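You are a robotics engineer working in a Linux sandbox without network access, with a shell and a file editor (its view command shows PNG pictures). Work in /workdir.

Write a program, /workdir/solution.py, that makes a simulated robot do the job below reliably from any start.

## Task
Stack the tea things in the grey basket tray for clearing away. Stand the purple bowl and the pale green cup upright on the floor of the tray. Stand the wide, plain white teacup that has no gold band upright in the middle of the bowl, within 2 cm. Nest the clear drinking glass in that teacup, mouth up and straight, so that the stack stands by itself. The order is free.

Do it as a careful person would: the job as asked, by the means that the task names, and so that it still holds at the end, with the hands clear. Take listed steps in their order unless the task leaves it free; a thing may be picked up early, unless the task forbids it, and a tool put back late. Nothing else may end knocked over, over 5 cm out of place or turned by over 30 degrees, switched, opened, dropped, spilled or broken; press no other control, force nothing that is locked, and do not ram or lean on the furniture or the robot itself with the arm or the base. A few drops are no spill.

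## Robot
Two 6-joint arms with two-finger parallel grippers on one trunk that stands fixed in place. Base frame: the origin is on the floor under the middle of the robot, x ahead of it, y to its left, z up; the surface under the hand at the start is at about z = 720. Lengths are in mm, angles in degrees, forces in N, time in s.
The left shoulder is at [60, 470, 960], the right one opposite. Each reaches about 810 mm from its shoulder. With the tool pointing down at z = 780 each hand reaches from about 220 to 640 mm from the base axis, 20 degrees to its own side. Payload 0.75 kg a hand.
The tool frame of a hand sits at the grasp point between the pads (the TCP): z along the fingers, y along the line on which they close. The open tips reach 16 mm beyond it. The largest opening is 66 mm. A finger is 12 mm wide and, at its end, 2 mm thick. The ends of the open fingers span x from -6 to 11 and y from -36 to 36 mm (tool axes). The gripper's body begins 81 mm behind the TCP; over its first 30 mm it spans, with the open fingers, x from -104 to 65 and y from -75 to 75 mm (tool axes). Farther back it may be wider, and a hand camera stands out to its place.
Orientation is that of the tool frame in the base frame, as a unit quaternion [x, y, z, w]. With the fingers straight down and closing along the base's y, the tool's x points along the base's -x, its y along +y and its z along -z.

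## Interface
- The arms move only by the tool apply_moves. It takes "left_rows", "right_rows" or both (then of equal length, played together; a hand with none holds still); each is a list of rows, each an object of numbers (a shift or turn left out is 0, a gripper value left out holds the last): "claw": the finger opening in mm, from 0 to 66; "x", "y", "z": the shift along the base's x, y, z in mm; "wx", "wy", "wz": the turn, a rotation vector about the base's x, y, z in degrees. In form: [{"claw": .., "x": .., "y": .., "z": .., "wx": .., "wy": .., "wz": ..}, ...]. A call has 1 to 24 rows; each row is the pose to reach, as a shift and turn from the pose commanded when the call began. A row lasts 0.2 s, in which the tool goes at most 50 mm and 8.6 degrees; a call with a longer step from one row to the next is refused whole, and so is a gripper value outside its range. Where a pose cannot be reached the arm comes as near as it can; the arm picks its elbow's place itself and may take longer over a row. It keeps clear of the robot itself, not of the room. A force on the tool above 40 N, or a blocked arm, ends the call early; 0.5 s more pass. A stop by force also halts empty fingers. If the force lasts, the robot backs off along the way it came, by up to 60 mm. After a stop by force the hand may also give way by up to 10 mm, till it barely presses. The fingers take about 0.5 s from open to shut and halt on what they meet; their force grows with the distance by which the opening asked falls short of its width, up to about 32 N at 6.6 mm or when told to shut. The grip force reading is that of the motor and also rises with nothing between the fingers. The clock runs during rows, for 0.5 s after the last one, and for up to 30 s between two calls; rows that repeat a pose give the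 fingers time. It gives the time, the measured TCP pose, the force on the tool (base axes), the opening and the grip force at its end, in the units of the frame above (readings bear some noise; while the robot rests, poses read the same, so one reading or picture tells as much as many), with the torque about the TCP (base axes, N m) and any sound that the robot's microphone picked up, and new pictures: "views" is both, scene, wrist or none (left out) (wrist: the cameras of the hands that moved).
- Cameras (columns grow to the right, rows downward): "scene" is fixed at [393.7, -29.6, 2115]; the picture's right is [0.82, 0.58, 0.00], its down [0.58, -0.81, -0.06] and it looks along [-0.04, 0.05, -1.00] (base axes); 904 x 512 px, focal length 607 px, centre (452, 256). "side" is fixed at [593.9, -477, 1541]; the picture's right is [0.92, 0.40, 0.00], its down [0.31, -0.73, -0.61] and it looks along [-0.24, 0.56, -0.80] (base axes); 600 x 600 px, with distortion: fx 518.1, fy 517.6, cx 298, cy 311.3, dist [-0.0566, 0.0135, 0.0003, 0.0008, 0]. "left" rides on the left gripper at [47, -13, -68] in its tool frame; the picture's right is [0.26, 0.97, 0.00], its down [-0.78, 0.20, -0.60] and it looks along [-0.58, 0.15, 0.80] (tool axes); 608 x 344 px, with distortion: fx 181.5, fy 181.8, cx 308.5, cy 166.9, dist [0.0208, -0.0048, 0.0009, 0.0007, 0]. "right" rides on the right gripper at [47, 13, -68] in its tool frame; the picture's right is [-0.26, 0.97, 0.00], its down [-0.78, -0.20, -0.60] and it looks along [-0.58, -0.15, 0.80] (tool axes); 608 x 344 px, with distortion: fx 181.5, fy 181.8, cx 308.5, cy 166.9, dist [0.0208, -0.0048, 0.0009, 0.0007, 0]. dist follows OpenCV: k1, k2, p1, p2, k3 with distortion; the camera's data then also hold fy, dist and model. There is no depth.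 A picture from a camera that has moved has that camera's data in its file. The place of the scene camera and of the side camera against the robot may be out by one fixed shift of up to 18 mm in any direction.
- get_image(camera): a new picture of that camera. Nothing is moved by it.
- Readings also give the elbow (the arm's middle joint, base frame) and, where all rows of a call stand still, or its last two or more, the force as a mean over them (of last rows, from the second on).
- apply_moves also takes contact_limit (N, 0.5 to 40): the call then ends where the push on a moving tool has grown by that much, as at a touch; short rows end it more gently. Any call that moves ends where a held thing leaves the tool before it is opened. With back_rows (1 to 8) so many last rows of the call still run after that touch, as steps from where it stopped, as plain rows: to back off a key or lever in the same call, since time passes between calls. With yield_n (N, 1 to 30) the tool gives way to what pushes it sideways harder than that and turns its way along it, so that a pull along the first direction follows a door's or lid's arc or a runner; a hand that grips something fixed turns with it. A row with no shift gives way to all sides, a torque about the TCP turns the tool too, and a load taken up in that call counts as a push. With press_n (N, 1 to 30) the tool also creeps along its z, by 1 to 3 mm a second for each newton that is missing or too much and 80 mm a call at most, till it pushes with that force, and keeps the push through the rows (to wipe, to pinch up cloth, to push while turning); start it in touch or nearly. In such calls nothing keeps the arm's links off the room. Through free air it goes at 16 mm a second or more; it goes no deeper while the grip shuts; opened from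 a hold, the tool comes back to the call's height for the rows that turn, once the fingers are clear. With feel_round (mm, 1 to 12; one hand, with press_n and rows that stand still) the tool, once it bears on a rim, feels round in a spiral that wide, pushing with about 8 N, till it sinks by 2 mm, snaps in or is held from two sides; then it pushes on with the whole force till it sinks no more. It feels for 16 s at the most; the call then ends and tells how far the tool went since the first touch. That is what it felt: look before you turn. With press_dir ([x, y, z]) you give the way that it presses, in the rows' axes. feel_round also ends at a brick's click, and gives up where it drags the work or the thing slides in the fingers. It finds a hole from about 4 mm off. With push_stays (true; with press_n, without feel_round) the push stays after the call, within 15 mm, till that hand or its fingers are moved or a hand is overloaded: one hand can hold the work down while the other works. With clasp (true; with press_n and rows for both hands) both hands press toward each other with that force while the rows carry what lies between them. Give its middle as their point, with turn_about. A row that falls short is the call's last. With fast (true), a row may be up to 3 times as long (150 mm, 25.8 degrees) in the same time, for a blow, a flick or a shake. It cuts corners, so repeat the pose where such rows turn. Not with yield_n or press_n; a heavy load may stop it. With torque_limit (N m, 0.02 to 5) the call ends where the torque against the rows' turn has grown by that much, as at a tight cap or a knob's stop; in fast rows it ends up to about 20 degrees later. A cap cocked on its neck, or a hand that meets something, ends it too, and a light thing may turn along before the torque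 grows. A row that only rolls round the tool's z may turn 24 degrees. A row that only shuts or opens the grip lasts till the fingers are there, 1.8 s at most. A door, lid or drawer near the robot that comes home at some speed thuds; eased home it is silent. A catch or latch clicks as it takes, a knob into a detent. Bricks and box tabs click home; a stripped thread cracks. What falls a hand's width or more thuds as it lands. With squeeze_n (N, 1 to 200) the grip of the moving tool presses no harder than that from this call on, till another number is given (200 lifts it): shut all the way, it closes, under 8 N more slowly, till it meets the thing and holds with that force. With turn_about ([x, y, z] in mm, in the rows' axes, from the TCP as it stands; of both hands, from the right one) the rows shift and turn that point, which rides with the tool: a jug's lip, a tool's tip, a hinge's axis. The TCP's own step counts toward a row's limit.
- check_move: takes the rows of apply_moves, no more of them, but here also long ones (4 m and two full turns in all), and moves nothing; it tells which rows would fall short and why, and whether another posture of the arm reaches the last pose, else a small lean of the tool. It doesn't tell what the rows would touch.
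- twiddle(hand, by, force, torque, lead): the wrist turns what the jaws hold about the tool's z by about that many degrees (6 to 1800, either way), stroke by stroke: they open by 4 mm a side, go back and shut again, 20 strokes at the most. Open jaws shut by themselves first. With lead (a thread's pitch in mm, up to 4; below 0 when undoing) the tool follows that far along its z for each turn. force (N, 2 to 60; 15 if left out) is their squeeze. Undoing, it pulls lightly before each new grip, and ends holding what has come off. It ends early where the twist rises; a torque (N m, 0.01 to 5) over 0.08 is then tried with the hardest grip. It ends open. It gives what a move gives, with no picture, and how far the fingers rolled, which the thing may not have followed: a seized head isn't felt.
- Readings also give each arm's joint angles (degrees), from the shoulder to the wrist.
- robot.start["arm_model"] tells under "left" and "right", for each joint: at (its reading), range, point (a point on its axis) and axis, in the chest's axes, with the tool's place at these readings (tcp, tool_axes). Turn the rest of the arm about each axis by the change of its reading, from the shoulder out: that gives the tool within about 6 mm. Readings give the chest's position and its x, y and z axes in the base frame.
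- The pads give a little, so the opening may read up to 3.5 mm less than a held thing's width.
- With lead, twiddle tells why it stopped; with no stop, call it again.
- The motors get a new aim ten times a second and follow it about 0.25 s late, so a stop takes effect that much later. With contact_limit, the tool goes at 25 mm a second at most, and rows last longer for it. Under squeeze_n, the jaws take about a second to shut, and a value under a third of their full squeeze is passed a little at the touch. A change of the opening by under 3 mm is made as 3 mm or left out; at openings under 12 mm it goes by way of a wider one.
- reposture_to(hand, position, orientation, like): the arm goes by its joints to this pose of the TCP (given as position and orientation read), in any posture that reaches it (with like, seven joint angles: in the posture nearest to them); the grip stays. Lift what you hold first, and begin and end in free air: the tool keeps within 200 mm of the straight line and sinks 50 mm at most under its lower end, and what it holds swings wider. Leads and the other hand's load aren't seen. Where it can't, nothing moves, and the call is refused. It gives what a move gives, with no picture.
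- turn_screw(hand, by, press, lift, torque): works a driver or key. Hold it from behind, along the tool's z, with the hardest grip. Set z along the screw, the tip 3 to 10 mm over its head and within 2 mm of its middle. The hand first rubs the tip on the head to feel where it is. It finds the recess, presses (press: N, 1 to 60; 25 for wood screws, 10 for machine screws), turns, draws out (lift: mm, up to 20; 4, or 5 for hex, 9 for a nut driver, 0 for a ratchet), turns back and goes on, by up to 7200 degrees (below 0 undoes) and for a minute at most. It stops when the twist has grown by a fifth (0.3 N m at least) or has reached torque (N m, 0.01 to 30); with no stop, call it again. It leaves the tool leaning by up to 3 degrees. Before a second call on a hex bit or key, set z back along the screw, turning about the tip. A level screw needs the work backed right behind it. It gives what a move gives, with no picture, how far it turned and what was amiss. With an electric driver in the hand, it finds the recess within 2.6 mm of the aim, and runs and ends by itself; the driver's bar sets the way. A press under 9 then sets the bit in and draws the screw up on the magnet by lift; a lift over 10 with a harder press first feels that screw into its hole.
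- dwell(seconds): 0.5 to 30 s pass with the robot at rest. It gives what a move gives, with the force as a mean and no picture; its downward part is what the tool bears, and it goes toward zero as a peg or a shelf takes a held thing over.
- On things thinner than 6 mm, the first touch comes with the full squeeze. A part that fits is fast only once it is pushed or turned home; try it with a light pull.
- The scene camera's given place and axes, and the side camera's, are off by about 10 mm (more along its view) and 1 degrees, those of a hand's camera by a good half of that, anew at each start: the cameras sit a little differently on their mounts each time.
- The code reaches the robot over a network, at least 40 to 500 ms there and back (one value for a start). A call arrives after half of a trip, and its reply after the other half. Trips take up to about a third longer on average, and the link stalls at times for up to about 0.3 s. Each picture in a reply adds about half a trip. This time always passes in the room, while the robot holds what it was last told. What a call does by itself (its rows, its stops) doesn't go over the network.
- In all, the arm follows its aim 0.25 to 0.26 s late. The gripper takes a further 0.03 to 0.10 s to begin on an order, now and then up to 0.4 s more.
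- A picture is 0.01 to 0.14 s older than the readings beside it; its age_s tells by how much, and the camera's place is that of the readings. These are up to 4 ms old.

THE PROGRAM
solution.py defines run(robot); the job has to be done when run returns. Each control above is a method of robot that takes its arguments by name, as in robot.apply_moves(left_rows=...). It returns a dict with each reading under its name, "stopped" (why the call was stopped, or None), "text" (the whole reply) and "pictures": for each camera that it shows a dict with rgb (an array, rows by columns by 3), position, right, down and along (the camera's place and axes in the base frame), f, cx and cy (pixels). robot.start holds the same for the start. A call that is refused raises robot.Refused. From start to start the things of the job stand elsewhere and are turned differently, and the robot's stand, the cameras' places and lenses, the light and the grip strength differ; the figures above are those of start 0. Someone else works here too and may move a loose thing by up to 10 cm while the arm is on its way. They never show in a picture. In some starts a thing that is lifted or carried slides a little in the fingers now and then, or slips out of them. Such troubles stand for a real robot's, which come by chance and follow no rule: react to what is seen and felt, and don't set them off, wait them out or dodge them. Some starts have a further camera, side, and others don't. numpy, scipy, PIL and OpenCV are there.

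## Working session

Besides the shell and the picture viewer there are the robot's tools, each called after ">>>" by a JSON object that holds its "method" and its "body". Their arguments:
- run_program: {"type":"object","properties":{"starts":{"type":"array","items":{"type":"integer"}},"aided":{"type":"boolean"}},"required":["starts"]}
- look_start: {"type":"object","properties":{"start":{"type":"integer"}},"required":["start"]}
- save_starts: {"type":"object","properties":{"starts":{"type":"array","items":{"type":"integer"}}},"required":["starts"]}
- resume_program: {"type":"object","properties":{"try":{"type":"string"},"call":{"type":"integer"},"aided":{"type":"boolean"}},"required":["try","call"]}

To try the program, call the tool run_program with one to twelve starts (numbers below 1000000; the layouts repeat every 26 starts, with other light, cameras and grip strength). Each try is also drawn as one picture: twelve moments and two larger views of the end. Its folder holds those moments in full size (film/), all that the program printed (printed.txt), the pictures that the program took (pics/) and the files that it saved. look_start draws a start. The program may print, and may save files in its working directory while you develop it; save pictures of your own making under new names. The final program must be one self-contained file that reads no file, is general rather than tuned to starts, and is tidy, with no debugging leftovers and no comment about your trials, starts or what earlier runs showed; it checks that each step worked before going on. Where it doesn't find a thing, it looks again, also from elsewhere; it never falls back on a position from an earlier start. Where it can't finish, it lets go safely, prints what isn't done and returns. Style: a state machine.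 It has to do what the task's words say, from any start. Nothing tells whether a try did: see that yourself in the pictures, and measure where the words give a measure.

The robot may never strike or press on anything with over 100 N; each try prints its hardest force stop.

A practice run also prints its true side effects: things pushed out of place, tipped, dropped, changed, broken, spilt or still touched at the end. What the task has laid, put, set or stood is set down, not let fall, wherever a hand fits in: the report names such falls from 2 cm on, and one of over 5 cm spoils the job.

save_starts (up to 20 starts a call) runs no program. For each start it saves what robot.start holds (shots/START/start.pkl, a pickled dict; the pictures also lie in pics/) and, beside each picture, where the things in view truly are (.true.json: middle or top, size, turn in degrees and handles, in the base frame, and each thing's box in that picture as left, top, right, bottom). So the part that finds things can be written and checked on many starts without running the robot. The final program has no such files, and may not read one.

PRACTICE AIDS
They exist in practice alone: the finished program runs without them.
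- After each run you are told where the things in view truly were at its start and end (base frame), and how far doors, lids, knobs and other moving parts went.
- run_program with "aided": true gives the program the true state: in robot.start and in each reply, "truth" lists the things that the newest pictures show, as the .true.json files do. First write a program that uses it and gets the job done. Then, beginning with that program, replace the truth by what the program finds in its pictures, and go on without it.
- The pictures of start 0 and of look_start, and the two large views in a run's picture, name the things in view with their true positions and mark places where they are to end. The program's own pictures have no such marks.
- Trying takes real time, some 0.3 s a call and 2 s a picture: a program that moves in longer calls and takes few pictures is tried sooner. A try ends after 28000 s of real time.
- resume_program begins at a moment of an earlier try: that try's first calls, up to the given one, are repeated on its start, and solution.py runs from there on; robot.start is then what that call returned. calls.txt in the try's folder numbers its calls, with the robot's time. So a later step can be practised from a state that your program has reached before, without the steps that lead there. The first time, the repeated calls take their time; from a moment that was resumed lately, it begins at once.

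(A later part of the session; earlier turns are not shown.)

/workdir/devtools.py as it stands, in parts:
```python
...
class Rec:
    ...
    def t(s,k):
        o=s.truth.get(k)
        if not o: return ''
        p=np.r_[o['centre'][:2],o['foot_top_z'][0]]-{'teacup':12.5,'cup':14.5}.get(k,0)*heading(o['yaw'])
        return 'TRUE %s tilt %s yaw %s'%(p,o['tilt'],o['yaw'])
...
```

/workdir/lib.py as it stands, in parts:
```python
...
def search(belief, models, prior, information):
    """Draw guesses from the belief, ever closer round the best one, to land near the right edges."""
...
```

>>> {"method": "run_program", "body": {"starts": [83,27,28,29,30,31,33,34,35,36,37,38], "aided": true}}

```text
start 83: the program ran to its end; ended at 323 s after 168 calls; force stops 0; side effects: none; picture: runs/021_start83/film.png
truly, at the start (base frame, mm): purple plastic bowl middle [324.0, 354.0, 760.0], turned 135.0 degrees; grey basket tray top [448.0, -22.0, 723.0], turned -79.0 degrees; gold-banded cup middle [435.0, -254.0, 755.0], turned -90.0 degrees; teacup middle [520.0, 228.0, 751.0], turned -90.0 degrees; purple tub top [324.0, 354.0, 724.0], turned 135.0 degrees; drinking glass middle [320.0, -240.0, 774.0], turned -90.0 degrees; teacup top [520.0, 240.0, 727.0], turned -90.0 degrees; grey basket tray middle [448.0, -22.0, 754.0], turned -79.0 degrees; paper napkin middle [627.0, 404.0, 725.0], its own corners [[582.0, 457.0, 724.0], [599.0, 340.0, 725.0], [672.0, 350.0, 725.0], [656.0, 467.0, 725.0]], 100% lying open; paper napkin middle [630.0, 407.0, 724.0], its own corners [[587.0, 462.0, 724.0], [599.0, 344.0, 724.0], [673.0, 352.0, 724.0], [660.0, 469.0, 724.0]], 100% lying open; paper napkin middle [636.0, 399.0, 724.0], its own corners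 [[599.0, 458.0, 724.0], [599.0, 340.0, 724.0], [673.0, 340.0, 724.0], [673.0, 458.0, 724.0]], 100% lying open; small paper scrap middle [654.0, -23.0, 721.0], its own corners [[649.0, -12.0, 721.0], [649.0, -34.0, 721.0], [659.0, -34.0, 721.0], [659.0, -12.0, 720.0]], 100% lying open; pink tea box lid middle [520.0, -405.0, 765.0], turned 25.0 degrees
truly, at the end (base frame, mm): purple plastic bowl middle [379.0, -10.0, 763.0], turned -165.0 degrees; grey basket tray top [448.0, -22.0, 723.0], turned -79.0 degrees; gold-banded cup middle [522.0, -59.0, 758.0], turned 43.0 degrees; teacup middle [379.0, -25.0, 758.0], turned -118.0 degrees; purple tub top [379.0, -10.0, 727.0], turned -165.0 degrees; drinking glass middle [385.0, -14.0, 793.0], turned 35.0 degrees; teacup top [385.0, -14.0, 734.0], turned -118.0 degrees; left zip lip middle [231.0, -595.0, 723.0], turned -86.0 degrees; pink tea box lid middle [520.0, -405.0, 765.0], turned 25.0 degrees; clear zip bag middle [298.0, -650.0, 727.0]; middle zip lip middle [235.0, -655.0, 723.0], turned -86.0 degrees; pink tea box middle [520.0, -405.0, 743.0], turned 25.0 degrees; pink sugar box lid middle [565.0, -500.0, 765.0], turned 28.0 degrees; bag clip catch middle [505.0, -572.0, 725.0], turned to -0.0 degrees (shut 0.0, open 35.0); bag clip arm middle [482.0, -613.0, 725.0], turned to 0.0 degrees (shut 0.0, open 70.0); right zip lip middle [239.0, -714.0, 723.0], turned -86.0 degrees
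truly, parts that move: bag clip catch turns from 0 (shut) to 35 (open) degrees: -0 at the start, -0 to -0 on the way, -0 at the end; bag clip arm turns from 0 (shut) to 70 (open) degrees: 0 at the start, 0 to 0 on the way, 0 at the end
approach: the purple bowl is not where it was

start 27: the program ran to its end; ended at 317 s after 159 calls; force stops 0; side effects: none; picture: runs/021_start27/film.png
truly, at the start (base frame, mm): purple plastic bowl middle [329.0, 299.0, 760.0], turned 62.0 degrees; grey basket tray top [440.0, 0.0, 723.0], turned -90.0 degrees; gold-banded cup middle [435.0, -254.0, 755.0], turned -90.0 degrees; teacup middle [520.0, 228.0, 751.0], turned -90.0 degrees; purple tub top [329.0, 299.0, 724.0], turned 62.0 degrees; drinking glass middle [320.0, -240.0, 774.0], turned -90.0 degrees; teacup top [520.0, 240.0, 727.0], turned -90.0 degrees; grey basket tray middle [440.0, 0.0, 754.0], turned -90.0 degrees; pink tea box lid middle [520.0, -405.0, 765.0], turned 25.0 degrees; small paper scrap middle [654.0, -23.0, 721.0], its own corners [[649.0, -12.0, 721.0], [649.0, -34.0, 721.0], [659.0, -34.0, 721.0], [659.0, -12.0, 720.0]], 100% lying open; pink tea box middle [520.0, -405.0, 743.0], turned 25.0 degrees; black napkin holder middle [675.0, -335.0, 757.0], turned -140.0 degrees; gold-banded cup middle [750.0, -214.0, 755.0], turned -90.0 degrees; pink sugar box lid middle [565.0, -500.0, 765.0], turned 28.0 degrees
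truly, at the end (base frame, mm): purple plastic bowl middle [372.0, -9.0, 763.0], turned -73.0 degrees; grey basket tray top [440.0, 0.0, 723.0], turned -90.0 degrees; gold-banded cup middle [526.0, -54.0, 758.0], turned 14.0 degrees; teacup middle [372.0, -21.0, 758.0], turned -118.0 degrees; purple tub top [372.0, -9.0, 727.0], turned -73.0 degrees; drinking glass middle [378.0, -10.0, 793.0], turned -2.0 degrees; teacup top [378.0, -10.0, 734.0], turned -118.0 degrees; left zip lip middle [231.0, -595.0, 723.0], turned -86.0 degrees; pink tea box lid middle [520.0, -405.0, 765.0], turned 25.0 degrees; clear zip bag middle [298.0, -650.0, 727.0]; middle zip lip middle [235.0, -655.0, 723.0], turned -86.0 degrees; pink tea box middle [520.0, -405.0, 743.0], turned 25.0 degrees; pink sugar box lid middle [565.0, -500.0, 765.0], turned 28.0 degrees; bag clip catch middle [505.0, -572.0, 725.0], turned to -0.0 degrees (shut 0.0, open 35.0); bag clip arm middle [482.0, -614.0, 725.0], turned to 0.0 degrees (shut 0.0, open 70.0); right zip lip middle [239.0, -714.0, 723.0], turned -86.0 degrees
truly, parts that move: bag clip catch turns from 0 (shut) to 35 (open) degrees: -0 at the start, -0 to -0 on the way, -0 at the end; bag clip arm turns from 0 (shut) to 70 (open) degrees: 0 at the start, 0 to 0 on the way, 0 at the end
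check: the pale green cup is not where it was

start 28: the program ran to its end; ended at 354 s after 161 calls; force stops 0; side effects: none; picture: runs/021_start28/film.png
truly, at the start (base frame, mm): purple plastic bowl middle [325.0, 306.0, 760.0], turned -28.0 degrees; grey basket tray top [440.0, 0.0, 723.0], turned -90.0 degrees; gold-banded cup middle [435.0, -254.0, 755.0], turned -90.0 degrees; teacup middle [520.0, 228.0, 751.0], turned -90.0 degrees; purple tub top [325.0, 306.0, 724.0], turned -28.0 degrees; drinking glass middle [320.0, -240.0, 774.0], turned -90.0 degrees; teacup top [520.0, 240.0, 727.0], turned -90.0 degrees; grey basket tray middle [440.0, 0.0, 754.0], turned -90.0 degrees
truly, at the end (base frame, mm): purple plastic bowl middle [376.0, 2.0, 763.0], turned -164.0 degrees; grey basket tray top [440.0, 0.0, 723.0], turned -90.0 degrees; gold-banded cup middle [527.0, -56.0, 758.0], turned 15.0 degrees; teacup middle [372.0, -8.0, 758.0], turned -117.0 degrees; purple tub top [376.0, 2.0, 727.0], turned -164.0 degrees; drinking glass middle [378.0, 2.0, 793.0], turned 14.0 degrees; teacup top [378.0, 2.0, 734.0], turned -117.0 degrees; left zip lip middle [231.0, -595.0, 723.0], turned -86.0 degrees; pink tea box lid middle [520.0, -405.0, 765.0], turned 25.0 degrees; clear zip bag middle [298.0, -650.0, 727.0]; middle zip lip middle [235.0, -655.0, 723.0], turned -86.0 degrees; pink tea box middle [520.0, -405.0, 743.0], turned 25.0 degrees; pink sugar box lid middle [565.0, -500.0, 765.0], turned 28.0 degrees; bag clip catch middle [505.0, -572.0, 725.0], turned to -0.0 degrees (shut 0.0, open 35.0); bag clip arm middle [482.0, -614.0, 725.0], turned to 0.0 degrees (shut 0.0, open 70.0); right zip lip middle [239.0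, -714.0, 723.0], turned -86.0 degrees
truly, parts that move: bag clip catch turns from 0 (shut) to 35 (open) degrees: -0 at the start, -0 to -0 on the way, -0 at the end; bag clip arm turns from 0 (shut) to 70 (open) degrees: 0 at the start, 0 to 0 on the way, 0 at the end
check: the white teacup is not where it was

start 29: the program ran to its end; ended at 325 s after 163 calls; force stops 0; side effects: none; picture: runs/021_start29/film.png
truly, at the start (base frame, mm): purple plastic bowl middle [340.0, 277.0, 760.0], turned -121.0 degrees; grey basket tray top [376.0, -15.0, 723.0], turned -94.0 degrees; gold-banded cup middle [435.0, -254.0, 755.0], turned -90.0 degrees; teacup middle [520.0, 228.0, 751.0], turned -90.0 degrees; purple tub top [340.0, 277.0, 724.0], turned -121.0 degrees; drinking glass middle [320.0, -240.0, 774.0], turned -90.0 degrees; teacup top [520.0, 240.0, 727.0], turned -90.0 degrees; grey basket tray middle [376.0, -15.0, 754.0], turned -94.0 degrees; small paper scrap middle [654.0, -23.0, 721.0], its own corners [[649.0, -12.0, 721.0], [649.0, -34.0, 721.0], [659.0, -34.0, 721.0], [659.0, -12.0, 720.0]], 100% lying open; pink tea box lid middle [520.0, -405.0, 765.0], turned 25.0 degrees
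truly, at the end (base frame, mm): purple plastic bowl middle [317.0, -7.0, 763.0], turned -122.0 degrees; grey basket tray top [376.0, -15.0, 723.0], turned -94.0 degrees; gold-banded cup middle [465.0, -74.0, 758.0], turned 23.0 degrees; teacup middle [315.0, -19.0, 758.0], turned -114.0 degrees; purple tub top [317.0, -7.0, 727.0], turned -122.0 degrees; drinking glass middle [321.0, -8.0, 793.0], turned -42.0 degrees; teacup top [320.0, -8.0, 734.0], turned -114.0 degrees; left zip lip middle [231.0, -595.0, 723.0], turned -86.0 degrees; clear zip bag middle [298.0, -650.0, 727.0]; pink tea box lid middle [520.0, -405.0, 765.0], turned 25.0 degrees; middle zip lip middle [235.0, -655.0, 723.0], turned -86.0 degrees; pink tea box middle [520.0, -405.0, 743.0], turned 25.0 degrees; pink sugar box lid middle [565.0, -500.0, 765.0], turned 28.0 degrees; right zip lip middle [239.0, -714.0, 723.0], turned -86.0 degrees; bag clip catch middle [505.0, -572.0, 725.0], turned to -0.0 degrees (shut 0.0, open 35.0); bag clip arm middle [482.0, -613.0, 725.0], turned to 0.0 degrees (shut 0.0, open 70.0)
truly, parts that move: bag clip catch turns from 0 (shut) to 35 (open) degrees: -0 at the start, -0 to -0 on the way, -0 at the end; bag clip arm turns from 0 (shut) to 70 (open) degrees: 0 at the start, 0 to 0 on the way, 0 at the end
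check: the purple bowl is not where it was

start 30: the program ran to its end; ended at 404 s after 200 calls; force stops 0; side effects: none; picture: runs/021_start30/film.png
truly, at the start (base frame, mm): purple plastic bowl middle [314.0, 345.0, 760.0], turned -143.0 degrees; grey basket tray top [413.0, -83.0, 723.0], turned 82.0 degrees; gold-banded cup middle [435.0, -304.0, 755.0], turned -90.0 degrees; teacup middle [520.0, 178.0, 751.0], turned -90.0 degrees; purple tub top [314.0, 345.0, 724.0], turned -143.0 degrees; drinking glass middle [320.0, -290.0, 774.0], turned -90.0 degrees; teacup top [520.0, 190.0, 727.0], turned -90.0 degrees; grey basket tray middle [413.0, -83.0, 754.0], turned 82.0 degrees; paper napkin middle [627.0, 353.0, 725.0], its own corners [[582.0, 407.0, 724.0], [599.0, 290.0, 725.0], [672.0, 300.0, 725.0], [656.0, 417.0, 725.0]], 100% lying open; paper napkin middle [630.0, 357.0, 724.0], its own corners [[587.0, 411.0, 724.0], [599.0, 294.0, 724.0], [673.0, 302.0, 724.0], [661.0, 419.0, 724.0]], 100% lying open; paper napkin middle [636.0, 349.0, 724.0], its own corners [[600.0, 408.0, 724.0], [599.0, 290.0, 724.0], [673.0, 290.0, 724.0], [673.0, 408.0, 724.0]], 100% lying open; small paper scrap middle [654.0, -73.0, 721.0], its own corners [[649.0, -62.0, 721.0], [649.0, -84.0, 721.0], [659.0, -84.0, 721.0], [659.0, -62.0, 720.0]], 100% lying open
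truly, at the end (base frame, mm): purple plastic bowl middle [355.0, -55.0, 763.0], turned -81.0 degrees; grey basket tray top [413.0, -83.0, 723.0], turned 82.0 degrees; gold-banded cup middle [483.0, -156.0, 758.0], turned -75.0 degrees; teacup middle [353.0, -65.0, 758.0], turned -138.0 degrees; purple tub top [355.0, -55.0, 727.0], turned -81.0 degrees; drinking glass middle [362.0, -57.0, 793.0], turned -31.0 degrees; teacup top [362.0, -57.0, 734.0], turned -138.0 degrees; pink tea box lid middle [520.0, -455.0, 765.0], turned 25.0 degrees; left zip lip middle [231.0, -645.0, 723.0], turned -86.0 degrees; pink tea box middle [520.0, -455.0, 743.0], turned 25.0 degrees; clear zip bag middle [298.0, -700.0, 727.0]; middle zip lip middle [235.0, -705.0, 723.0], turned -86.0 degrees; pink sugar box lid middle [565.0, -550.0, 765.0], turned 28.0 degrees; bag clip catch middle [505.0, -622.0, 725.0], turned to -0.0 degrees (shut 0.0, open 35.0); pink sugar box middle [565.0, -550.0, 743.0], turned 28.0 degrees; bag clip arm middle [482.0, -664.0, 725.0], turned to 0.0 degrees (shut 0.0, open 70.0)
truly, parts that move: bag clip catch turns from 0 (shut) to 35 (open) degrees: -0 at the start, -0 to -0 on the way, -0 at the end; bag clip arm turns from 0 (shut) to 70 (open) degrees: 0 at the start, 0 to 0 on the way, 0 at the end
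approach: the purple bowl is not where it was

start 31: the program ran to its end; ended at 433 s after 190 calls; force stops 1, the hardest at 40 N; side effects: none; picture: runs/021_start31/film.png
truly, at the start (base frame, mm): purple plastic bowl middle [324.0, 354.0, 760.0], turned 135.0 degrees; grey basket tray top [448.0, -22.0, 723.0], turned -79.0 degrees; gold-banded cup middle [435.0, -254.0, 755.0], turned -90.0 degrees; teacup middle [520.0, 228.0, 751.0], turned -90.0 degrees; purple tub top [324.0, 354.0, 724.0], turned 135.0 degrees; drinking glass middle [320.0, -240.0, 774.0], turned -90.0 degrees; teacup top [520.0, 240.0, 727.0], turned -90.0 degrees; grey basket tray middle [448.0, -22.0, 754.0], turned -79.0 degrees; small paper scrap middle [654.0, -23.0, 721.0], its own corners [[649.0, -12.0, 721.0], [649.0, -34.0, 721.0], [659.0, -34.0, 721.0], [659.0, -12.0, 720.0]], 100% lying open; pink tea box lid middle [520.0, -405.0, 765.0], turned 25.0 degrees; pink tea box middle [520.0, -405.0, 743.0], turned 25.0 degrees
truly, at the end (base frame, mm): purple plastic bowl middle [380.0, -13.0, 763.0], turned 164.0 degrees; grey basket tray top [449.0, -21.0, 723.0], turned -79.0 degrees; gold-banded cup middle [527.0, -61.0, 758.0], turned 34.0 degrees; teacup middle [382.0, -24.0, 758.0], turned -117.0 degrees; purple tub top [380.0, -13.0, 727.0], turned 164.0 degrees; drinking glass middle [387.0, -13.0, 793.0], turned 44.0 degrees; teacup top [387.0, -13.0, 734.0], turned -117.0 degrees; left zip lip middle [231.0, -595.0, 723.0], turned -86.0 degrees; pink tea box lid middle [520.0, -405.0, 765.0], turned 25.0 degrees; clear zip bag middle [298.0, -650.0, 727.0]; middle zip lip middle [235.0, -655.0, 723.0], turned -86.0 degrees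; pink tea box middle [520.0, -405.0, 743.0], turned 25.0 degrees; pink sugar box lid middle [565.0, -500.0, 765.0], turned 28.0 degrees; bag clip arm middle [482.0, -613.0, 725.0], turned to 0.0 degrees (shut 0.0, open 70.0); right zip lip middle [239.0, -714.0, 723.0], turned -86.0 degrees; yellow bag clip middle [483.0, -619.0, 725.0], turned 62.0 degrees
truly, parts that move: bag clip catch turns from 0 (shut) to 35 (open) degrees: -0 at the start, -0 to -0 on the way, -0 at the end; bag clip arm turns from 0 (shut) to 70 (open) degrees: 0 at the start, 0 to 0 on the way, 0 at the end

start 33: the program ran to its end; ended at 371 s after 179 calls; force stops 0; side effects: none; picture: runs/021_start33/film.png
truly, at the start (base frame, mm): purple plastic bowl middle [319.0, 280.0, 760.0], turned -168.0 degrees; grey basket tray top [453.0, -52.0, 723.0], turned 93.0 degrees; gold-banded cup middle [435.0, -304.0, 755.0], turned -90.0 degrees; teacup middle [520.0, 178.0, 751.0], turned -90.0 degrees; purple tub top [319.0, 280.0, 724.0], turned -168.0 degrees; drinking glass middle [320.0, -290.0, 774.0], turned -90.0 degrees; teacup top [520.0, 190.0, 727.0], turned -90.0 degrees; grey basket tray middle [453.0, -52.0, 754.0], turned 93.0 degrees; paper napkin middle [627.0, 353.0, 725.0], its own corners [[582.0, 407.0, 724.0], [599.0, 290.0, 725.0], [672.0, 300.0, 725.0], [656.0, 417.0, 725.0]], 100% lying open; paper napkin middle [636.0, 349.0, 724.0], its own corners [[600.0, 408.0, 724.0], [599.0, 290.0, 724.0], [673.0, 290.0, 724.0], [673.0, 408.0, 724.0]], 100% lying open; small paper scrap middle [654.0, -73.0, 721.0], its own corners [[649.0, -62.0, 721.0], [649.0, -84.0, 721.0], [659.0, -84.0, 721.0], [659.0, -62.0, 720.0]], 100% lying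 open
truly, at the end (base frame, mm): purple plastic bowl middle [388.0, -30.0, 763.0], turned 42.0 degrees; grey basket tray top [453.0, -52.0, 723.0], turned 93.0 degrees; gold-banded cup middle [530.0, -98.0, 758.0], turned 35.0 degrees; teacup middle [386.0, -42.0, 758.0], turned -119.0 degrees; purple tub top [388.0, -30.0, 727.0], turned 42.0 degrees; drinking glass middle [392.0, -30.0, 793.0], turned 15.0 degrees; teacup top [392.0, -31.0, 734.0], turned -119.0 degrees; pink tea box lid middle [520.0, -455.0, 765.0], turned 25.0 degrees; left zip lip middle [231.0, -645.0, 723.0], turned -86.0 degrees; pink tea box middle [520.0, -455.0, 743.0], turned 25.0 degrees; clear zip bag middle [298.0, -700.0, 727.0]; middle zip lip middle [235.0, -705.0, 723.0], turned -86.0 degrees; pink sugar box lid middle [565.0, -550.0, 765.0], turned 28.0 degrees; pink sugar box middle [565.0, -550.0, 743.0], turned 28.0 degrees; yellow bag clip middle [483.0, -669.0, 725.0], turned 62.0 degrees; right zip lip middle [239.0, -764.0, 723.0], turned -86.0 degrees
truly, parts that move: bag clip catch turns from 0 (shut) to 35 (open) degrees: -0 at the start, -0 to -0 on the way, -0 at the end; bag clip arm turns from 0 (shut) to 70 (open) degrees: 0 at the start, 0 to 0 on the way, 0 at the end

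start 34: the program ran to its end; ended at 365 s after 184 calls; force stops 0; side effects: none; picture: runs/021_start34/film.png
truly, at the start (base frame, mm): purple plastic bowl middle [364.0, 344.0, 760.0], turned 4.0 degrees; grey basket tray top [400.0, 2.0, 723.0], turned 88.0 degrees; gold-banded cup middle [435.0, -254.0, 755.0], turned -90.0 degrees; teacup middle [520.0, 228.0, 751.0], turned -90.0 degrees; purple tub top [364.0, 344.0, 724.0], turned 4.0 degrees; drinking glass middle [320.0, -240.0, 774.0], turned -90.0 degrees; teacup top [520.0, 240.0, 727.0], turned -90.0 degrees; grey basket tray middle [400.0, 2.0, 754.0], turned 88.0 degrees; paper napkin middle [627.0, 404.0, 725.0], its own corners [[582.0, 457.0, 724.0], [599.0, 340.0, 725.0], [672.0, 350.0, 725.0], [656.0, 467.0, 725.0]], 100% lying open; paper napkin middle [630.0, 407.0, 724.0], its own corners [[587.0, 462.0, 724.0], [599.0, 344.0, 724.0], [673.0, 352.0, 724.0], [660.0, 469.0, 724.0]], 100% lying open; paper napkin middle [636.0, 399.0, 724.0], its own corners [[599.0, 458.0, 724.0], [599.0, 340.0, 724.0], [673.0, 340.0, 724.0], [673.0, 458.0, 724.0]], 100% lying open; pink tea box lid middle [520.0, -405.0, 765.0], turned 25.0 degrees; small paper scrap middle [654.0, -23.0, 721.0], its own corners [[649.0, -12.0, 721.0], [649.0, -34.0, 721.0], [659.0, -34.0, 721.0], [659.0, -12.0, 720.0]], 100% lying open; pink tea box middle [520.0, -405.0, 743.0], turned 25.0 degrees
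truly, at the end (base frame, mm): purple plastic bowl middle [342.0, 0.0, 763.0], turned 4.0 degrees; grey basket tray top [400.0, 2.0, 723.0], turned 88.0 degrees; gold-banded cup middle [489.0, -51.0, 758.0], turned 34.0 degrees; teacup middle [336.0, -8.0, 758.0], turned -147.0 degrees; purple tub top [342.0, 0.0, 727.0], turned 4.0 degrees; drinking glass middle [347.0, -1.0, 793.0], turned -14.0 degrees; teacup top [346.0, -1.0, 734.0], turned -147.0 degrees; left zip lip middle [231.0, -595.0, 723.0], turned -86.0 degrees; clear zip bag middle [298.0, -650.0, 727.0]; pink tea box lid middle [520.0, -405.0, 765.0], turned 25.0 degrees; middle zip lip middle [235.0, -655.0, 723.0], turned -86.0 degrees; pink tea box middle [520.0, -405.0, 743.0], turned 25.0 degrees; pink sugar box lid middle [565.0, -500.0, 765.0], turned 28.0 degrees; right zip lip middle [239.0, -714.0, 723.0], turned -86.0 degrees; pink sugar box middle [565.0, -500.0, 743.0], turned 28.0 degrees
truly, parts that move: bag clip catch turns from 0 (shut) to 35 (open) degrees: -0 at the start, -0 to -0 on the way, -0 at the end; bag clip arm turns from 0 (shut) to 70 (open) degrees: 0 at the start, 0 to 0 on the way, 0 at the end
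recover: the left arm was stopped: stopped in row 5 (left hand): the held thing left the tool; the commanded pose is now the measured one

start 35: the program ran to its end; ended at 343 s after 162 calls; force stops 0; side effects: none; picture: runs/021_start35/film.png
truly, at the start (base frame, mm): purple plastic bowl middle [321.0, 372.0, 760.0], turned 56.0 degrees; grey basket tray top [460.0, -11.0, 723.0], turned -90.0 degrees; gold-banded cup middle [435.0, -254.0, 755.0], turned -90.0 degrees; teacup middle [520.0, 228.0, 751.0], turned -90.0 degrees; purple tub top [321.0, 372.0, 724.0], turned 56.0 degrees; drinking glass middle [320.0, -240.0, 774.0], turned -90.0 degrees; teacup top [520.0, 240.0, 727.0], turned -90.0 degrees; grey basket tray middle [460.0, -11.0, 754.0], turned -90.0 degrees
truly, at the end (base frame, mm): purple plastic bowl middle [397.0, -2.0, 763.0], turned -109.0 degrees; grey basket tray top [460.0, -11.0, 723.0], turned -90.0 degrees; gold-banded cup middle [542.0, -71.0, 758.0], turned 12.0 degrees; teacup middle [399.0, -13.0, 758.0], turned -118.0 degrees; purple tub top [397.0, -2.0, 727.0], turned -109.0 degrees; drinking glass middle [405.0, -2.0, 793.0], turned -6.0 degrees; teacup top [405.0, -3.0, 734.0], turned -118.0 degrees; left zip lip middle [231.0, -595.0, 723.0], turned -86.0 degrees; clear zip bag middle [298.0, -650.0, 727.0]; pink tea box lid middle [520.0, -405.0, 765.0], turned 25.0 degrees; middle zip lip middle [235.0, -655.0, 723.0], turned -86.0 degrees; pink tea box middle [520.0, -405.0, 743.0], turned 25.0 degrees; pink sugar box lid middle [565.0, -500.0, 765.0], turned 28.0 degrees; bag clip catch middle [505.0, -572.0, 725.0], turned to -0.0 degrees (shut 0.0, open 35.0); bag clip arm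 middle [482.0, -613.0, 725.0], turned to 0.0 degrees (shut 0.0, open 70.0); right zip lip middle [239.0, -714.0, 723.0], turned -86.0 degrees
truly, parts that move: bag clip catch turns from 0 (shut) to 35 (open) degrees: -0 at the start, -0 to -0 on the way, -0 at the end; bag clip arm turns from 0 (shut) to 70 (open) degrees: 0 at the start, 0 to 0 on the way, 0 at the end
carry: the grey tray is not where it was

start 36: the program ran to its end; ended at 334 s after 172 calls; force stops 0; side effects: none; picture: runs/021_start36/film.png
truly, at the start (base frame, mm): purple plastic bowl middle [338.0, 367.0, 760.0], turned 134.0 degrees; grey basket tray top [417.0, -38.0, 723.0], turned -92.0 degrees; gold-banded cup middle [435.0, -254.0, 755.0], turned -90.0 degrees; teacup middle [520.0, 228.0, 751.0], turned -90.0 degrees; purple tub top [338.0, 367.0, 724.0], turned 134.0 degrees; drinking glass middle [320.0, -240.0, 774.0], turned -90.0 degrees; teacup top [520.0, 240.0, 727.0], turned -90.0 degrees; grey basket tray middle [417.0, -38.0, 754.0], turned -92.0 degrees; small paper scrap middle [654.0, -23.0, 721.0], its own corners [[649.0, -12.0, 721.0], [649.0, -34.0, 721.0], [659.0, -34.0, 721.0], [659.0, -12.0, 720.0]], 100% lying open
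truly, at the end (base frame, mm): purple plastic bowl middle [359.0, -15.0, 763.0], turned 147.0 degrees; grey basket tray top [417.0, -38.0, 723.0], turned -92.0 degrees; gold-banded cup middle [495.0, -89.0, 758.0], turned 56.0 degrees; teacup middle [360.0, -26.0, 758.0], turned -118.0 degrees; purple tub top [359.0, -15.0, 727.0], turned 147.0 degrees; drinking glass middle [366.0, -15.0, 793.0], turned 43.0 degrees; teacup top [366.0, -16.0, 734.0], turned -118.0 degrees; left zip lip middle [231.0, -595.0, 723.0], turned -86.0 degrees; clear zip bag middle [298.0, -650.0, 727.0]; pink tea box lid middle [520.0, -405.0, 765.0], turned 25.0 degrees; middle zip lip middle [235.0, -655.0, 723.0], turned -86.0 degrees; pink tea box middle [520.0, -405.0, 743.0], turned 25.0 degrees; pink sugar box lid middle [565.0, -500.0, 765.0], turned 28.0 degrees; right zip lip middle [239.0, -714.0, 723.0], turned -86.0 degrees; bag clip arm middle [482.0, -613.0, 725.0], turned to 0.0 degrees (shut 0.0, open 70.0); yellow bag clip middle [483.0, -619.0, 725.0], turned 62.0 degrees
truly, parts that move: bag clip arm turns from 0 (shut) to 70 (open) degrees: 0 at the start, 0 to 0 on the way, 0 at the end; bag clip catch turns from 0 (shut) to 35 (open) degrees: -0 at the start, -0 to -0 on the way, -0 at the end
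approach: the drinking glass is not where it was
carry: the white teacup is not where it was

start 37: the program ran to its end; ended at 461 s after 222 calls; force stops 0; side effects: none; picture: runs/021_start37/film.png
truly, at the start (base frame, mm): purple plastic bowl middle [312.0, 281.0, 760.0], turned 32.0 degrees; grey basket tray top [410.0, -17.0, 723.0], turned 86.0 degrees; gold-banded cup middle [435.0, -254.0, 755.0], turned -90.0 degrees; teacup middle [520.0, 228.0, 751.0], turned -90.0 degrees; purple tub top [312.0, 281.0, 724.0], turned 32.0 degrees; drinking glass middle [320.0, -240.0, 774.0], turned -90.0 degrees; teacup top [520.0, 240.0, 727.0], turned -90.0 degrees; grey basket tray middle [410.0, -17.0, 754.0], turned 86.0 degrees; pink tea box lid middle [520.0, -405.0, 765.0], turned 25.0 degrees; small paper scrap middle [654.0, -23.0, 721.0], its own corners [[649.0, -12.0, 721.0], [649.0, -34.0, 721.0], [659.0, -34.0, 721.0], [659.0, -12.0, 720.0]], 100% lying open
truly, at the end (base frame, mm): purple plastic bowl middle [350.0, -2.0, 763.0], turned 46.0 degrees; grey basket tray top [410.0, -17.0, 723.0], turned 86.0 degrees; gold-banded cup middle [493.0, -76.0, 758.0], turned 10.0 degrees; teacup middle [350.0, -11.0, 758.0], turned -115.0 degrees; purple tub top [350.0, -2.0, 727.0], turned 46.0 degrees; drinking glass middle [355.0, 0.0, 793.0], turned -64.0 degrees; teacup top [355.0, 0.0, 734.0], turned -115.0 degrees; left zip lip middle [231.0, -595.0, 723.0], turned -86.0 degrees; pink tea box lid middle [520.0, -405.0, 765.0], turned 25.0 degrees; clear zip bag middle [298.0, -650.0, 727.0]; middle zip lip middle [235.0, -655.0, 723.0], turned -86.0 degrees; pink tea box middle [520.0, -405.0, 743.0], turned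 25.0 degrees; pink sugar box lid middle [565.0, -500.0, 765.0], turned 28.0 degrees; bag clip catch middle [505.0, -572.0, 725.0], turned to -0.0 degrees (shut 0.0, open 35.0); bag clip arm middle [482.0, -614.0, 725.0], turned to 0.0 degrees (shut 0.0, open 70.0); right zip lip middle [239.0, -714.0, 723.0], turned -86.0 degrees
truly, parts that move: bag clip catch turns from 0 (shut) to 35 (open) degrees: -0 at the start, -0 to -0 on the way, -0 at the end; bag clip arm turns from 0 (shut) to 70 (open) degrees: 0 at the start, 0 to 0 on the way, 0 at the end
carry: the purple bowl is not where it was
carry: the purple bowl is not where it was
carry: the purple bowl is not where it was
approach: the drinking glass is not where it was

start 38: the program ran to its end; ended at 326 s after 163 calls; force stops 0; side effects: none; picture: runs/021_start38/film.png
truly, at the start (base frame, mm): purple plastic bowl middle [360.0, 211.0, 760.0], turned -89.0 degrees; grey basket tray top [440.0, -50.0, 723.0], turned -90.0 degrees; gold-banded cup middle [435.0, -304.0, 755.0], turned -90.0 degrees; teacup middle [520.0, 178.0, 751.0], turned -90.0 degrees; purple tub top [360.0, 211.0, 724.0], turned -89.0 degrees; drinking glass middle [320.0, -290.0, 774.0], turned -90.0 degrees; teacup top [520.0, 190.0, 727.0], turned -90.0 degrees; grey basket tray middle [440.0, -50.0, 754.0], turned -90.0 degrees
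truly, at the end (base frame, mm): purple plastic bowl middle [377.0, -23.0, 763.0], turned 173.0 degrees; grey basket tray top [440.0, -50.0, 723.0], turned -90.0 degrees; gold-banded cup middle [514.0, -107.0, 758.0], turned 7.0 degrees; teacup middle [376.0, -32.0, 758.0], turned -116.0 degrees; purple tub top [377.0, -23.0, 727.0], turned 173.0 degrees; drinking glass middle [381.0, -20.0, 793.0], turned 15.0 degrees; teacup top [381.0, -21.0, 734.0], turned -116.0 degrees; pink tea box lid middle [520.0, -455.0, 765.0], turned 25.0 degrees; left zip lip middle [231.0, -645.0, 723.0], turned -86.0 degrees; pink tea box middle [520.0, -455.0, 743.0], turned 25.0 degrees; clear zip bag middle [298.0, -700.0, 727.0]; middle zip lip middle [235.0, -705.0, 723.0], turned -86.0 degrees; pink sugar box lid middle [565.0, -550.0, 765.0], turned 28.0 degrees; bag clip arm middle [482.0, -664.0, 725.0], turned to 0.0 degrees (shut 0.0, open 70.0); pink sugar box middle [565.0, -550.0, 743.0], turned 28.0 degrees; right zip lip middle [239.0, -764.0, 723.0], turned -86.0 degrees
truly, parts that move: bag clip arm turns from 0 (shut) to 70 (open) degrees: 0 at the start, 0 to 0 on the way, 0 at the end; bag clip catch turns from 0 (shut) to 35 (open) degrees: -0 at the start, -0 to -0 on the way, -0 at the end
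check: the drinking glass is not where it was
```

```bash
cd /workdir && for s in 31 34 30 33; do echo "#### $s"; awk '/FAULT/{f=1} f{print; n++} n>17{exit}' runs/021_start$s/trace.txt | cut -c1-230; done; python3 st.py 021 | cut -c1-200
```

```text
#### 31
137 !! FAULT ('glass', 'lift')
137 == let_down glass cpu 25
138   move right [ 307.  -204.   824.1] v 4 err [-1.  -1.  -0.4 -0.1  0.2 -0. ] F [2.6 2.  3.9] w 3.0 elb 115 j6 36 
139   move right [ 307.  -204.   819.1] v 4 err [-1.1 -0.8 -0.3 -0.2  0.3 -0. ] F [-1.3 -2.   3.2] w 3.0 elb 115 j6 36 
140   move right [ 307.  -204.   814.1] v 4 err [ 1.5  0.1  0.4  0.1 -0.4 -0.1] F [1.9 1.4 4.7] w 3.0 elb 115 j6 37 
141   move right [ 307.  -204.   809.1] v 4 err [ 0.  -0.5  0.7  0.1 -0.2 -0.2] F [1.6 1.3 4. ] w 3.0 elb 115 j6 37 
142   move right [ 307.  -204.   804.1] v 4 err [-0.6  0.8  1.1  0.2 -0.   0.3] F [-4.9 -5.7  5.6] w 3.0 elb 115 j6 36 
143   move right [ 307.  -204.   799.1] v 4 err [-0.5  0.9  5.5  0.2 -0.   0.2] F [-5.8 -6.3 18.4] w 3.0 elb 115 j6 36 
144   move right [ 307.  -204.   794.1] v 4 err [ 2.6  3.6  5.2  0.9 -0.9 -0.2] F [-9.2 -6.7 25. ] w 2.9 elb 115 j6 37 
145   move right [ 307.  -204.   789.1] v 4 err [ 3.1  4.3  7.1  0.8 -0.8  0.3] F [-11.3  -7.6  32.9] w 3.0 elb 115 j6 37 
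147   move right [ 307.  -204.   784.1] v 4 err [ 2.9  2.7  2.7  0.4 -0.5 -0.1] F [ 0.7 -0.3  2.1] w 2.9 elb 115 j6 37 STOP stopped in row 7 (right hand): the force on the tool passed its limit at 40 N (the readings are from after
148 == recover glass cpu 25
149   move right [ 308.3 -198.1  831.7] v 8 err [ 3.6  3.2  5.   0.7 -0.4  0.2] F [ 0.8 -0.8 -8.8] w 29.8 elb 113 j6 36 
149 == retrace glass cpu 25
150   move right [ 312.  -194.9  885. ] v 20 err [-0.3 -0.2  1.  -0.1 -0.1 -0.1] F [ 0.3  0.  -9.8] w 29.8 elb 110 j6 36 
151   move right [ 326.7 -231.2  922.2] v 30 err [ 0.6 -0.8 -0.8 -0.1 -0.1  0.3] F [-11.4  -6.8  -1.9] w 51.9 elb 102 j6 35 
152   fit#93 right tray 40/1.00 bowl 21/1.00 teacup 38/0.95 cup 0/0.00
154   move right [ 331.8 -291.2  936.4] v 30 err [-1.6  0.5  0.8  0.2 -0.  -0. ] F [11.2  6.9 -0.6] w 51.9 elb 118 j6 -60 
#### 34
100 !! FAULT ('teacup', 'lift')
100 == let_down teacup cpu 21
101   move left [490.5 217.6 786. ] v 4 err [-1.4  0.5 -1.1  0.2  0.5 -0.1] F [-11.    7.3   2.1] w 2.8 elb 85 j6 -27 
102   move left [490.5 217.6 781. ] v 4 err [-0.6  0.5  0.7  0.  -0.  -0.3] F [ 3.8 -3.1  3.7] w 2.8 elb 86 j6 -27 
103   move left [490.5 217.6 776. ] v 4 err [ 0.3  0.4  0.6 -0.1  0.   0. ] F [-11.6   7.6   4.1] w 2.8 elb 85 j6 -27 
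104   move left [490.5 217.6 771. ] v 4 err [ 0.5 -0.  -0.8 -0.2  0.1  0.1] F [-11.7   7.4   3.5] w 2.8 elb 85 j6 -26 
105   move left [490.5 217.6 766. ] v 4 err [ 0.7  0.6  0.5 -0.1 -0.1  0.4] F [ 4.2 -3.4  4.1] w 2.8 elb 85 j6 -26 
106   move left [490.5 217.6 761. ] v 4 err [ 0.9  0.4  4.   0.  -0.4  0.1] F [-3.   2.6 10.7] w 2.8 elb 86 j6 -26 
107   move left [490.5 217.6 756. ] v 4 err [ 3.8 -2.4  8.3 -0.3 -0.9  0. ] F [-18.5  11.8  17.8] w 2.8 elb 85 j6 -26 
108   move left [490.5 217.6 751. ] v 4 err [ 2.7 -4.3 11.6 -0.8 -1.  -0.4] F [-5.6  1.7 27.7] w 3.9 elb 85 j6 -26 
109 == recover teacup cpu 22
111   move left [484.7 213.1 795.4] v 8 err [ -2.2   4.4 -38.9   0.3   1.2   0.1] F [ 7.1 -5.2 -0.1] w 15.0 elb 87 j6 -27 STOP stopped in row 5 (left hand): the held thing left the tool; the commanded pose is now the measured one
111 !! TROUBLE recover the left arm was stopped: stopped in row 5 (left hand): the held thing left the tool; the commanded pose is now the measured one
111 == recover teacup cpu 22
112   move left [477.4 214.7 801.1] v 8 err [ -0.7   1.6 -10.    0.6   0.6   0.2] F [ 5.5 -2.4 -7.4] w 15.0 elb 87 j6 -27 
112 == retrace teacup cpu 22
113   move left [476.7 216.3 885. ] v 20 err [-1.3 -1.2 -0.9 -0.4  0.3 -0.4] F [-1.8  0.4 -9.4] w 15.0 elb 82 j6 -29 
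115   move left [517.2 245.9 922.2] v 30 err [1.2 0.7 0.3 0.1 0.  0.1] F [-24.7   9.9  -4.2] w 52.0 elb 51 j6 38 
#### 30
 83 !! FAULT ('cup', 'lift')
 83 == let_down cup cpu 17
 84   move right [ 467.  -275.7  792.7] v 4 err [ 1.1  0.2  0.3 -0.1 -0.   0.1] F [-6.7 -2.9  3.1] w 3.8 elb 94 j6 85 
 85   move right [ 467.  -275.7  787.7] v 4 err [-2.6 -1.5 -2.4 -0.2  0.1  0.1] F [1.8 0.9 3.8] w 3.8 elb 95 j6 85 
 86   move right [ 467.  -275.7  782.7] v 4 err [ 2.2  1.6  1.6  0.2 -0.   0.1] F [-8.4 -3.2  2.1] w 3.8 elb 94 j6 85 
 87   move right [ 467.  -275.7  777.7] v 4 err [-1.3 -0.1 -0.7  0.2 -0.  -0.2] F [2.4 0.1 4.9] w 3.8 elb 95 j6 85 
 88   move right [ 467.  -275.7  772.7] v 4 err [ 0.3  0.1  0.4 -0.   0.1 -0.1] F [-12.1  -4.9   4.6] w 3.8 elb 94 j6 85 
 89   move right [ 467.  -275.7  767.7] v 4 err [ 1.4  0.3  3.8  0.2 -0.6 -0. ] F [ 6.2  3.2 10.2] w 4.1 elb 95 j6 85 
 90   move right [ 467.  -275.7  762.7] v 4 err [ 2.9  1.1  8.8  0.2 -0.7  0.2] F [-14.7  -6.8  18.4] w 4.3 elb 94 j6 85 
 91   move right [ 467.  -275.7  757.7] v 4 err [ 4.6  1.6 13.4  0.4 -1.2  0.1] F [-5.7 -3.7 33.6] w 4.9 elb 94 j6 85 
 92 == recover cup cpu 17
 93   move right [ 463.8 -277.7  790.1] v 8 err [ 2.7  0.3  1.4  0.2 -0.6 -0.6] F [-0.8 -1.7 -9.1] w 23.8 elb 93 j6 85 
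 93 == retrace cup cpu 17
 94   move right [ 466.5 -277.5  885. ] v 20 err [-2.1  0.1  0.5  0.2 -0.1  0. ] F [ 0.8 -0.8 -8.9] w 23.8 elb 90 j6 85 
 95   move right [ 451.9 -293.4  922.2] v 30 err [ 0.4 -1.8 -3.1 -0.3  0.3  0.3] F [-14.5  -4.7  -2.3] w 51.9 elb 82 j6 39 
 96   fit#61 right tray 42/1.00 bowl 0/0.00 teacup 0/0.00 glass 75/0.68
 98   move right [ 420.3 -360.6  936.4] v 30 err [-0.4 -0.4  1.  -0.2 -0.1  0.1] F [14.4  5.3  1.4] w 51.9 elb 107 j6 -55 
 99   fit#62 right tray 76/0.75 bowl 2/1.00 teacup 19/0.47 glass 162/0.68
#### 33
 37 !! FAULT ('bowl', 'lift')
 37 == let_down bowl cpu 9
 38   move left [303.3 205.5 798.3] v 4 err [ 1.4 -0.4  2.7  0.  -0.4  0.1] F [-3.4  4.8  4.8] w 2.2 elb 110 j6 45 
 39   move left [303.3 205.5 793.3] v 4 err [-1.9  1.7 -1.1  0.1  0.3  0. ] F [ 2.1 -3.2  6.2] w 2.2 elb 110 j6 45 
 40   move left [303.3 205.5 788.3] v 4 err [-0.3  0.4 -0.5  0.1  0.1  0.1] F [-6.6  9.6  3.8] w 2.2 elb 110 j6 45 
 41   move left [303.3 205.5 783.3] v 4 err [ 0.7 -1.   0.7  0.   0.  -0.1] F [-6.5  8.4  5. ] w 2.2 elb 110 j6 45 
 42   move left [303.3 205.5 778.3] v 4 err [-0.1  0.   0.1 -0.   0.1 -0.2] F [ 1.5 -4.   5.9] w 2.2 elb 110 j6 46 
 43   move left [303.3 205.5 773.3] v 4 err [ 0.5 -0.5  5.  -0.2 -0.2  0. ] F [-2.8  1.6 17. ] w 2.2 elb 110 j6 46 
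 44   move left [303.3 205.5 768.3] v 4 err [ 2.4 -1.7  9.6 -0.5 -1.   0. ] F [-5.4  1.6 36.2] w 2.3 elb 110 j6 47 
 45 == recover bowl cpu 9
 46   move left [299.4 194.1 805.2] v 8 err [ 0.6 -1.8  0.2 -0.1  0.2 -0.1] F [ -0.3   2.8 -10. ] w 32.2 elb 107 j6 45 
 46 == retrace bowl cpu 9
 47   move left [300.  192.3 885. ] v 20 err [-1.2 -0.4 -0.6  0.1 -0.  -0.1] F [  0.5   1.4 -10.1] w 32.2 elb 104 j6 42 
 48   move left [331.7 275.7 922.2] v 30 err [ 0.3  1.6  1.4  0.4 -0.5  0.1] F [ 0.3 -1.5 -8.5] w 52.4 elb 108 j6 31 
 49   fit#32 left tray 29/0.86 teacup 0/0.00 cup 0/0.00 glass 0/0.00
 51   move left [346.4 324.1 936.4] v 30 err [-1.4 -0.6  1.3 -0.2  0.4  0. ] F [11.9 -6.2  0.4] w 52.4 elb 119 j6 -64 
 52   fit#33 left tray 70/0.90 teacup 7/1.00 cup 13/1.00 glass 43/0.77
 52 == choose bowl cpu 9
##### 021_start27 calls 159  rms [1.  1.2 1.6] z -5..5 elb 45.0 F 34 pitch ['0', '10', '0', '0']
    85 !! FAULT ('cup', 'check')
    85 !! TROUBLE check the pale green cup is not where it was
##### 021_start28 calls 161  rms [1.3 1.4 1.7] z -3..4 elb 43.0 F 32 pitch ['0', '10', '0', '0']
   119 !! FAULT ('teacup', 'check')
   119 !! TROUBLE check the white teacup is not where it was
##### 021_start29 calls 163  rms [1.3 1.2 1.6] z -5..3 elb 48.0 F 30 pitch ['0', '0', '0', '-0']
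    55 !! FAULT ('bowl', 'check')
    55 !! TROUBLE check the purple bowl is not where it was
##### 021_start30 calls 200  rms [1.3 1.2 1.7] z -8..5 elb 44.0 F 34 pitch ['0', '0', '0', '0', '0']
    31 !! TROUBLE approach the purple bowl is not where it was
    83 !! FAULT ('cup', 'lift')
##### 021_start31 calls 190  rms [1.6 1.2 1.6] z -4..7 elb 47.0 F 36 pitch ['0', '0', '0', '-0', '0']
   carry 105  held teacup [-4.4 -2.9 -5.2 -4.4  4.8  0. ] [506.8 246.7 824.3   5.1   4.5 -91.1] TRUE [517.6 241.5 815. ] tilt 7 yaw -88.0
   carry 108  held teacup [ -1.   -0.6 -10.7  -2.2   1.5   0. ] [ 377.4   -3.   818.3    2.8    1.5 -119.8] TRUE [386.5  -6.8 813. ] tilt 3 yaw -116.0
   137 !! FAULT ('glass', 'lift')
   147   move right [ 307.  -204.   784.1] v 4 err [ 2.9  2.7  2.7  0.4 -0.5 -0.1] F [ 0.7 -0.3  2.1] w 2.9 elb 115 j6 37 STOP stopped in row 7 (right hand): the force on the tool passed its limit at 
   carry 175  held glass [-1.8  3.3 -2.9  1.5  0.6 -1.1] [375.8 -14.4 826.8  -1.7   1.4 133.7] TRUE [385. -16. 826.] tilt 2 yaw 43.0
   lower 181  held glass [-0.9 -2.1  2.8 -1.   0.4  0.6] [379.2  -9.4 753.5   0.4  -0.9 135.4] TRUE [387. -12. 753.] tilt 0 yaw 45.0
##### 021_start33 calls 179  rms [1.3 1.3 1.5] z -4..4 elb 37.0 F 37 pitch ['0', '0', '0', '0', '0']
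    37 !! FAULT ('bowl', 'lift')
##### 021_start34 calls 184  rms [1.3 1.1 4.8] z -39..4 elb 45.0 F 33 pitch ['0', '0', '0', '10', '0']
   100 !! FAULT ('teacup', 'lift')
   111   move left [484.7 213.1 795.4] v 8 err [ -2.2   4.4 -38.9   0.3   1.2   0.1] F [ 7.1 -5.2 -0.1] w 15.0 elb 87 j6 -27 STOP stopped in row 5 (left hand): the held thing left the tool; the comman
   111 !! TROUBLE recover the left arm was stopped: stopped in row 5 (left hand): the held thing left the tool; the commanded pose is now the measured one
   lower 175  held glass [ 1.5 -2.8 -0.8 -0.4 -0.7  0.9] [352.   -1.2 747.9   0.8  -0.7  76. ] TRUE [347.  -3. 749.] tilt 1 yaw -13.0
##### 021_start35 calls 162  rms [1.  1.  1.2] z -3..3 elb 42.0 F 30 pitch ['0', '10', '0', '0']
   carry  71  held cup [  1.9  -3.  -15.4  -1.2   0.8  -0.3] [ 430.9 -238.4  841.9    1.1    0.6  -91.4] TRUE [ 432.5 -240.5  840. ] tilt 1 yaw -92.0
    74 !! FAULT ('cup', 'base')
    74 !! TROUBLE carry the grey tray is not where it was
##### 021_start36 calls 172  rms [1.1 0.9 1.3] z -3..5 elb 48.0 F 31 pitch ['0', '-0', '0', '10']
   122 !! TROUBLE approach the drinking glass is not where it was
   148 !! FAULT ('glass', 'base')
   148 !! TROUBLE carry the white teacup is not where it was
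##### 021_start37 calls 222  rms [1.1 0.9 1.5] z -5..4 elb 46.0 F 28 pitch ['0', '0', '0', '10', '-0']
   carry 105  held teacup [-2.1 -1.8 -3.2 -2.9  2.8 -0.2] [ 356.4    2.9  826.6    3.6    1.3 -120.2] TRUE [354.5   2.2 822. ] tilt 4 yaw -116.0
   105 !! FAULT ('teacup', 'base3')
   105 !! TROUBLE carry the purple bowl is not where it was
   116 !! FAULT ('teacup', 'base3')
   116 !! TROUBLE carry the purple bowl is not where it was
   127 !! FAULT ('teacup', 'base3')
   127 !! TROUBLE carry the purple bowl is not where it was
   182 !! TROUBLE approach the drinking glass is not where it was
   carry 207  held glass [ 2.6 -1.8  0.  -0.7 -1.4  0. ] [360.1  -1.3 828.3   0.1  -1.4  29.9] TRUE [355.  -3. 828.] tilt 1 yaw -64.0
##### 021_start38 calls 163  rms [1.4 1.2 1.8] z -6..5 elb 42.0 F 33 pitch ['-10', '0', '0', '0']
   lower  49  held bowl [ 7.1 -0.3 -0.3  1.1 -0.7 -4. ] [ 374.2  -33.9  734.8   -0.6   -0.5 -108.9] TRUE [375. -25. 733.] tilt 2 yaw 170.0
   153 !! FAULT ('glass', 'check')
   153 !! TROUBLE check the drinking glass is not where it was
##### 021_start83 calls 168  rms [1.3 1.1 1.6] z -5..5 elb 46.0 F 31 pitch ['0', '0', '0', '0']
    31 !! TROUBLE approach the purple bowl is not where it was
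   carry  57  held bowl [ 0.1 -1.2  3.2  0.1  0.5  0.7] [372.7  -7.2 819.4  -0.1   0.5  60.6] TRUE [380.  -9. 818.] tilt 1 yaw -164.0
   carry 151  held glass [-3.   2.1 -9.6  1.7  1.4 -0.4] [ 318.1 -235.1  821.3    2.     1.4   -0. ] TRUE [ 323. -238.  818.] tilt 4 yaw -84.0
```

```bash
cd /workdir && cat > h3.py <<'EOF'
import re,glob,sys,numpy as np,collections
A=[];S=[]
for pat in sys.argv[1:]:
  for d in sorted(glob.glob('runs/%s*'%pat)):
    st=None; last=None; pz={}
    for l in open(d+'/trace.txt'):
        if '==' in l: st,name=l.split()[2:4]
        if ' move ' in l:
            g=[[float(x) for x in t.split()] for t in re.findall(r'\[(.*?)\]',l)[:3]]; arm=l.split()[2]
            down=g[0][2]<pz.get(arm,0)-3; pz[arm]=g[0][2]
            if st in('lower','take','approach') and down: A.append((g[1][2],g[2][2]))
            last=(g[1][2],g[2][2])
        if st=='set_down' and '  w ' in l and 'TRUE' in l:
            z=float(re.search(r'TRUE \[(.*?)\]',l).group(1).split()[2]); S.append((name,last[0],last[1],z,re.search(r'tilt (\d+)',l).group(1)))
A=np.array(A); print(len(A),'Fz free',np.percentile(A[:,1],[0,5,50,95,99,100])); print('lag>3',A[A[:,0]>3].tolist())
for n in('bowl','cup','teacup','glass'):
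    z=np.array([s[1:4] for s in S if s[0]==n]); print(n,len(z),'z',np.unique(z[:,2],return_counts=True)); print('  low F',z[z[:,1]<6].tolist())
EOF
python3 h3.py 021 020 017 016 014 015
```

```text
1645 Fz free [-5.1 -1.8  4.5  6.4  6.9  7.7]
lag>3 [[3.5, 3.8], [5.1, -0.1], [5.2, 3.9], [3.4, 5.2], [3.5, 3.3], [3.2, 6.0], [3.6, 3.0], [3.4, -1.2], [3.3, 4.2], [4.3, 4.8], [3.7, 5.7], [3.4, 3.6], [3.3, 5.4], [3.1, 0.2]]
bowl 59 z (array([721., 722., 723.]), array([ 5, 20, 34]))
  low F [[2.5, 5.3, 722.0], [4.7, 5.6, 722.0]]
cup 57 z (array([720., 722., 723.]), array([ 1, 17, 39]))
  low F [[6.1, 3.5, 723.0], [5.6, 4.9, 723.0], [4.8, 5.7, 723.0], [4.7, 3.4, 723.0], [5.9, 5.7, 723.0]]
teacup 53 z (array([720., 724., 725., 726., 727.]), array([ 1,  1,  1, 19, 31]))
  low F [[4.7, 5.3, 726.0], [5.6, 4.7, 726.0], [3.9, 3.7, 726.0], [5.1, 5.6, 726.0], [3.9, 5.5, 727.0], [4.2, 4.7, 727.0], [5.4, 4.7, 726.0], [3.6, 4.6, 727.0], [3.8, 4.3, 727.0], [4.3, 5.9, 726.0], [3.6, 5.3, 727.0], [5.2, 5.6, 726.0], [4.1, 5.5, 726.0], [3.9, 5.3, 727.0]]
glass 52 z (array([736., 737., 738., 739.]), array([ 1, 16, 34,  1]))
  low F [[4.3, 2.4, 738.0], [4.6, 4.2, 738.0], [5.3, 5.8, 738.0], [3.7, 4.6, 738.0], [5.6, 1.9, 737.0], [5.9, 3.5, 739.0], [4.2, 5.4, 737.0]]
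```

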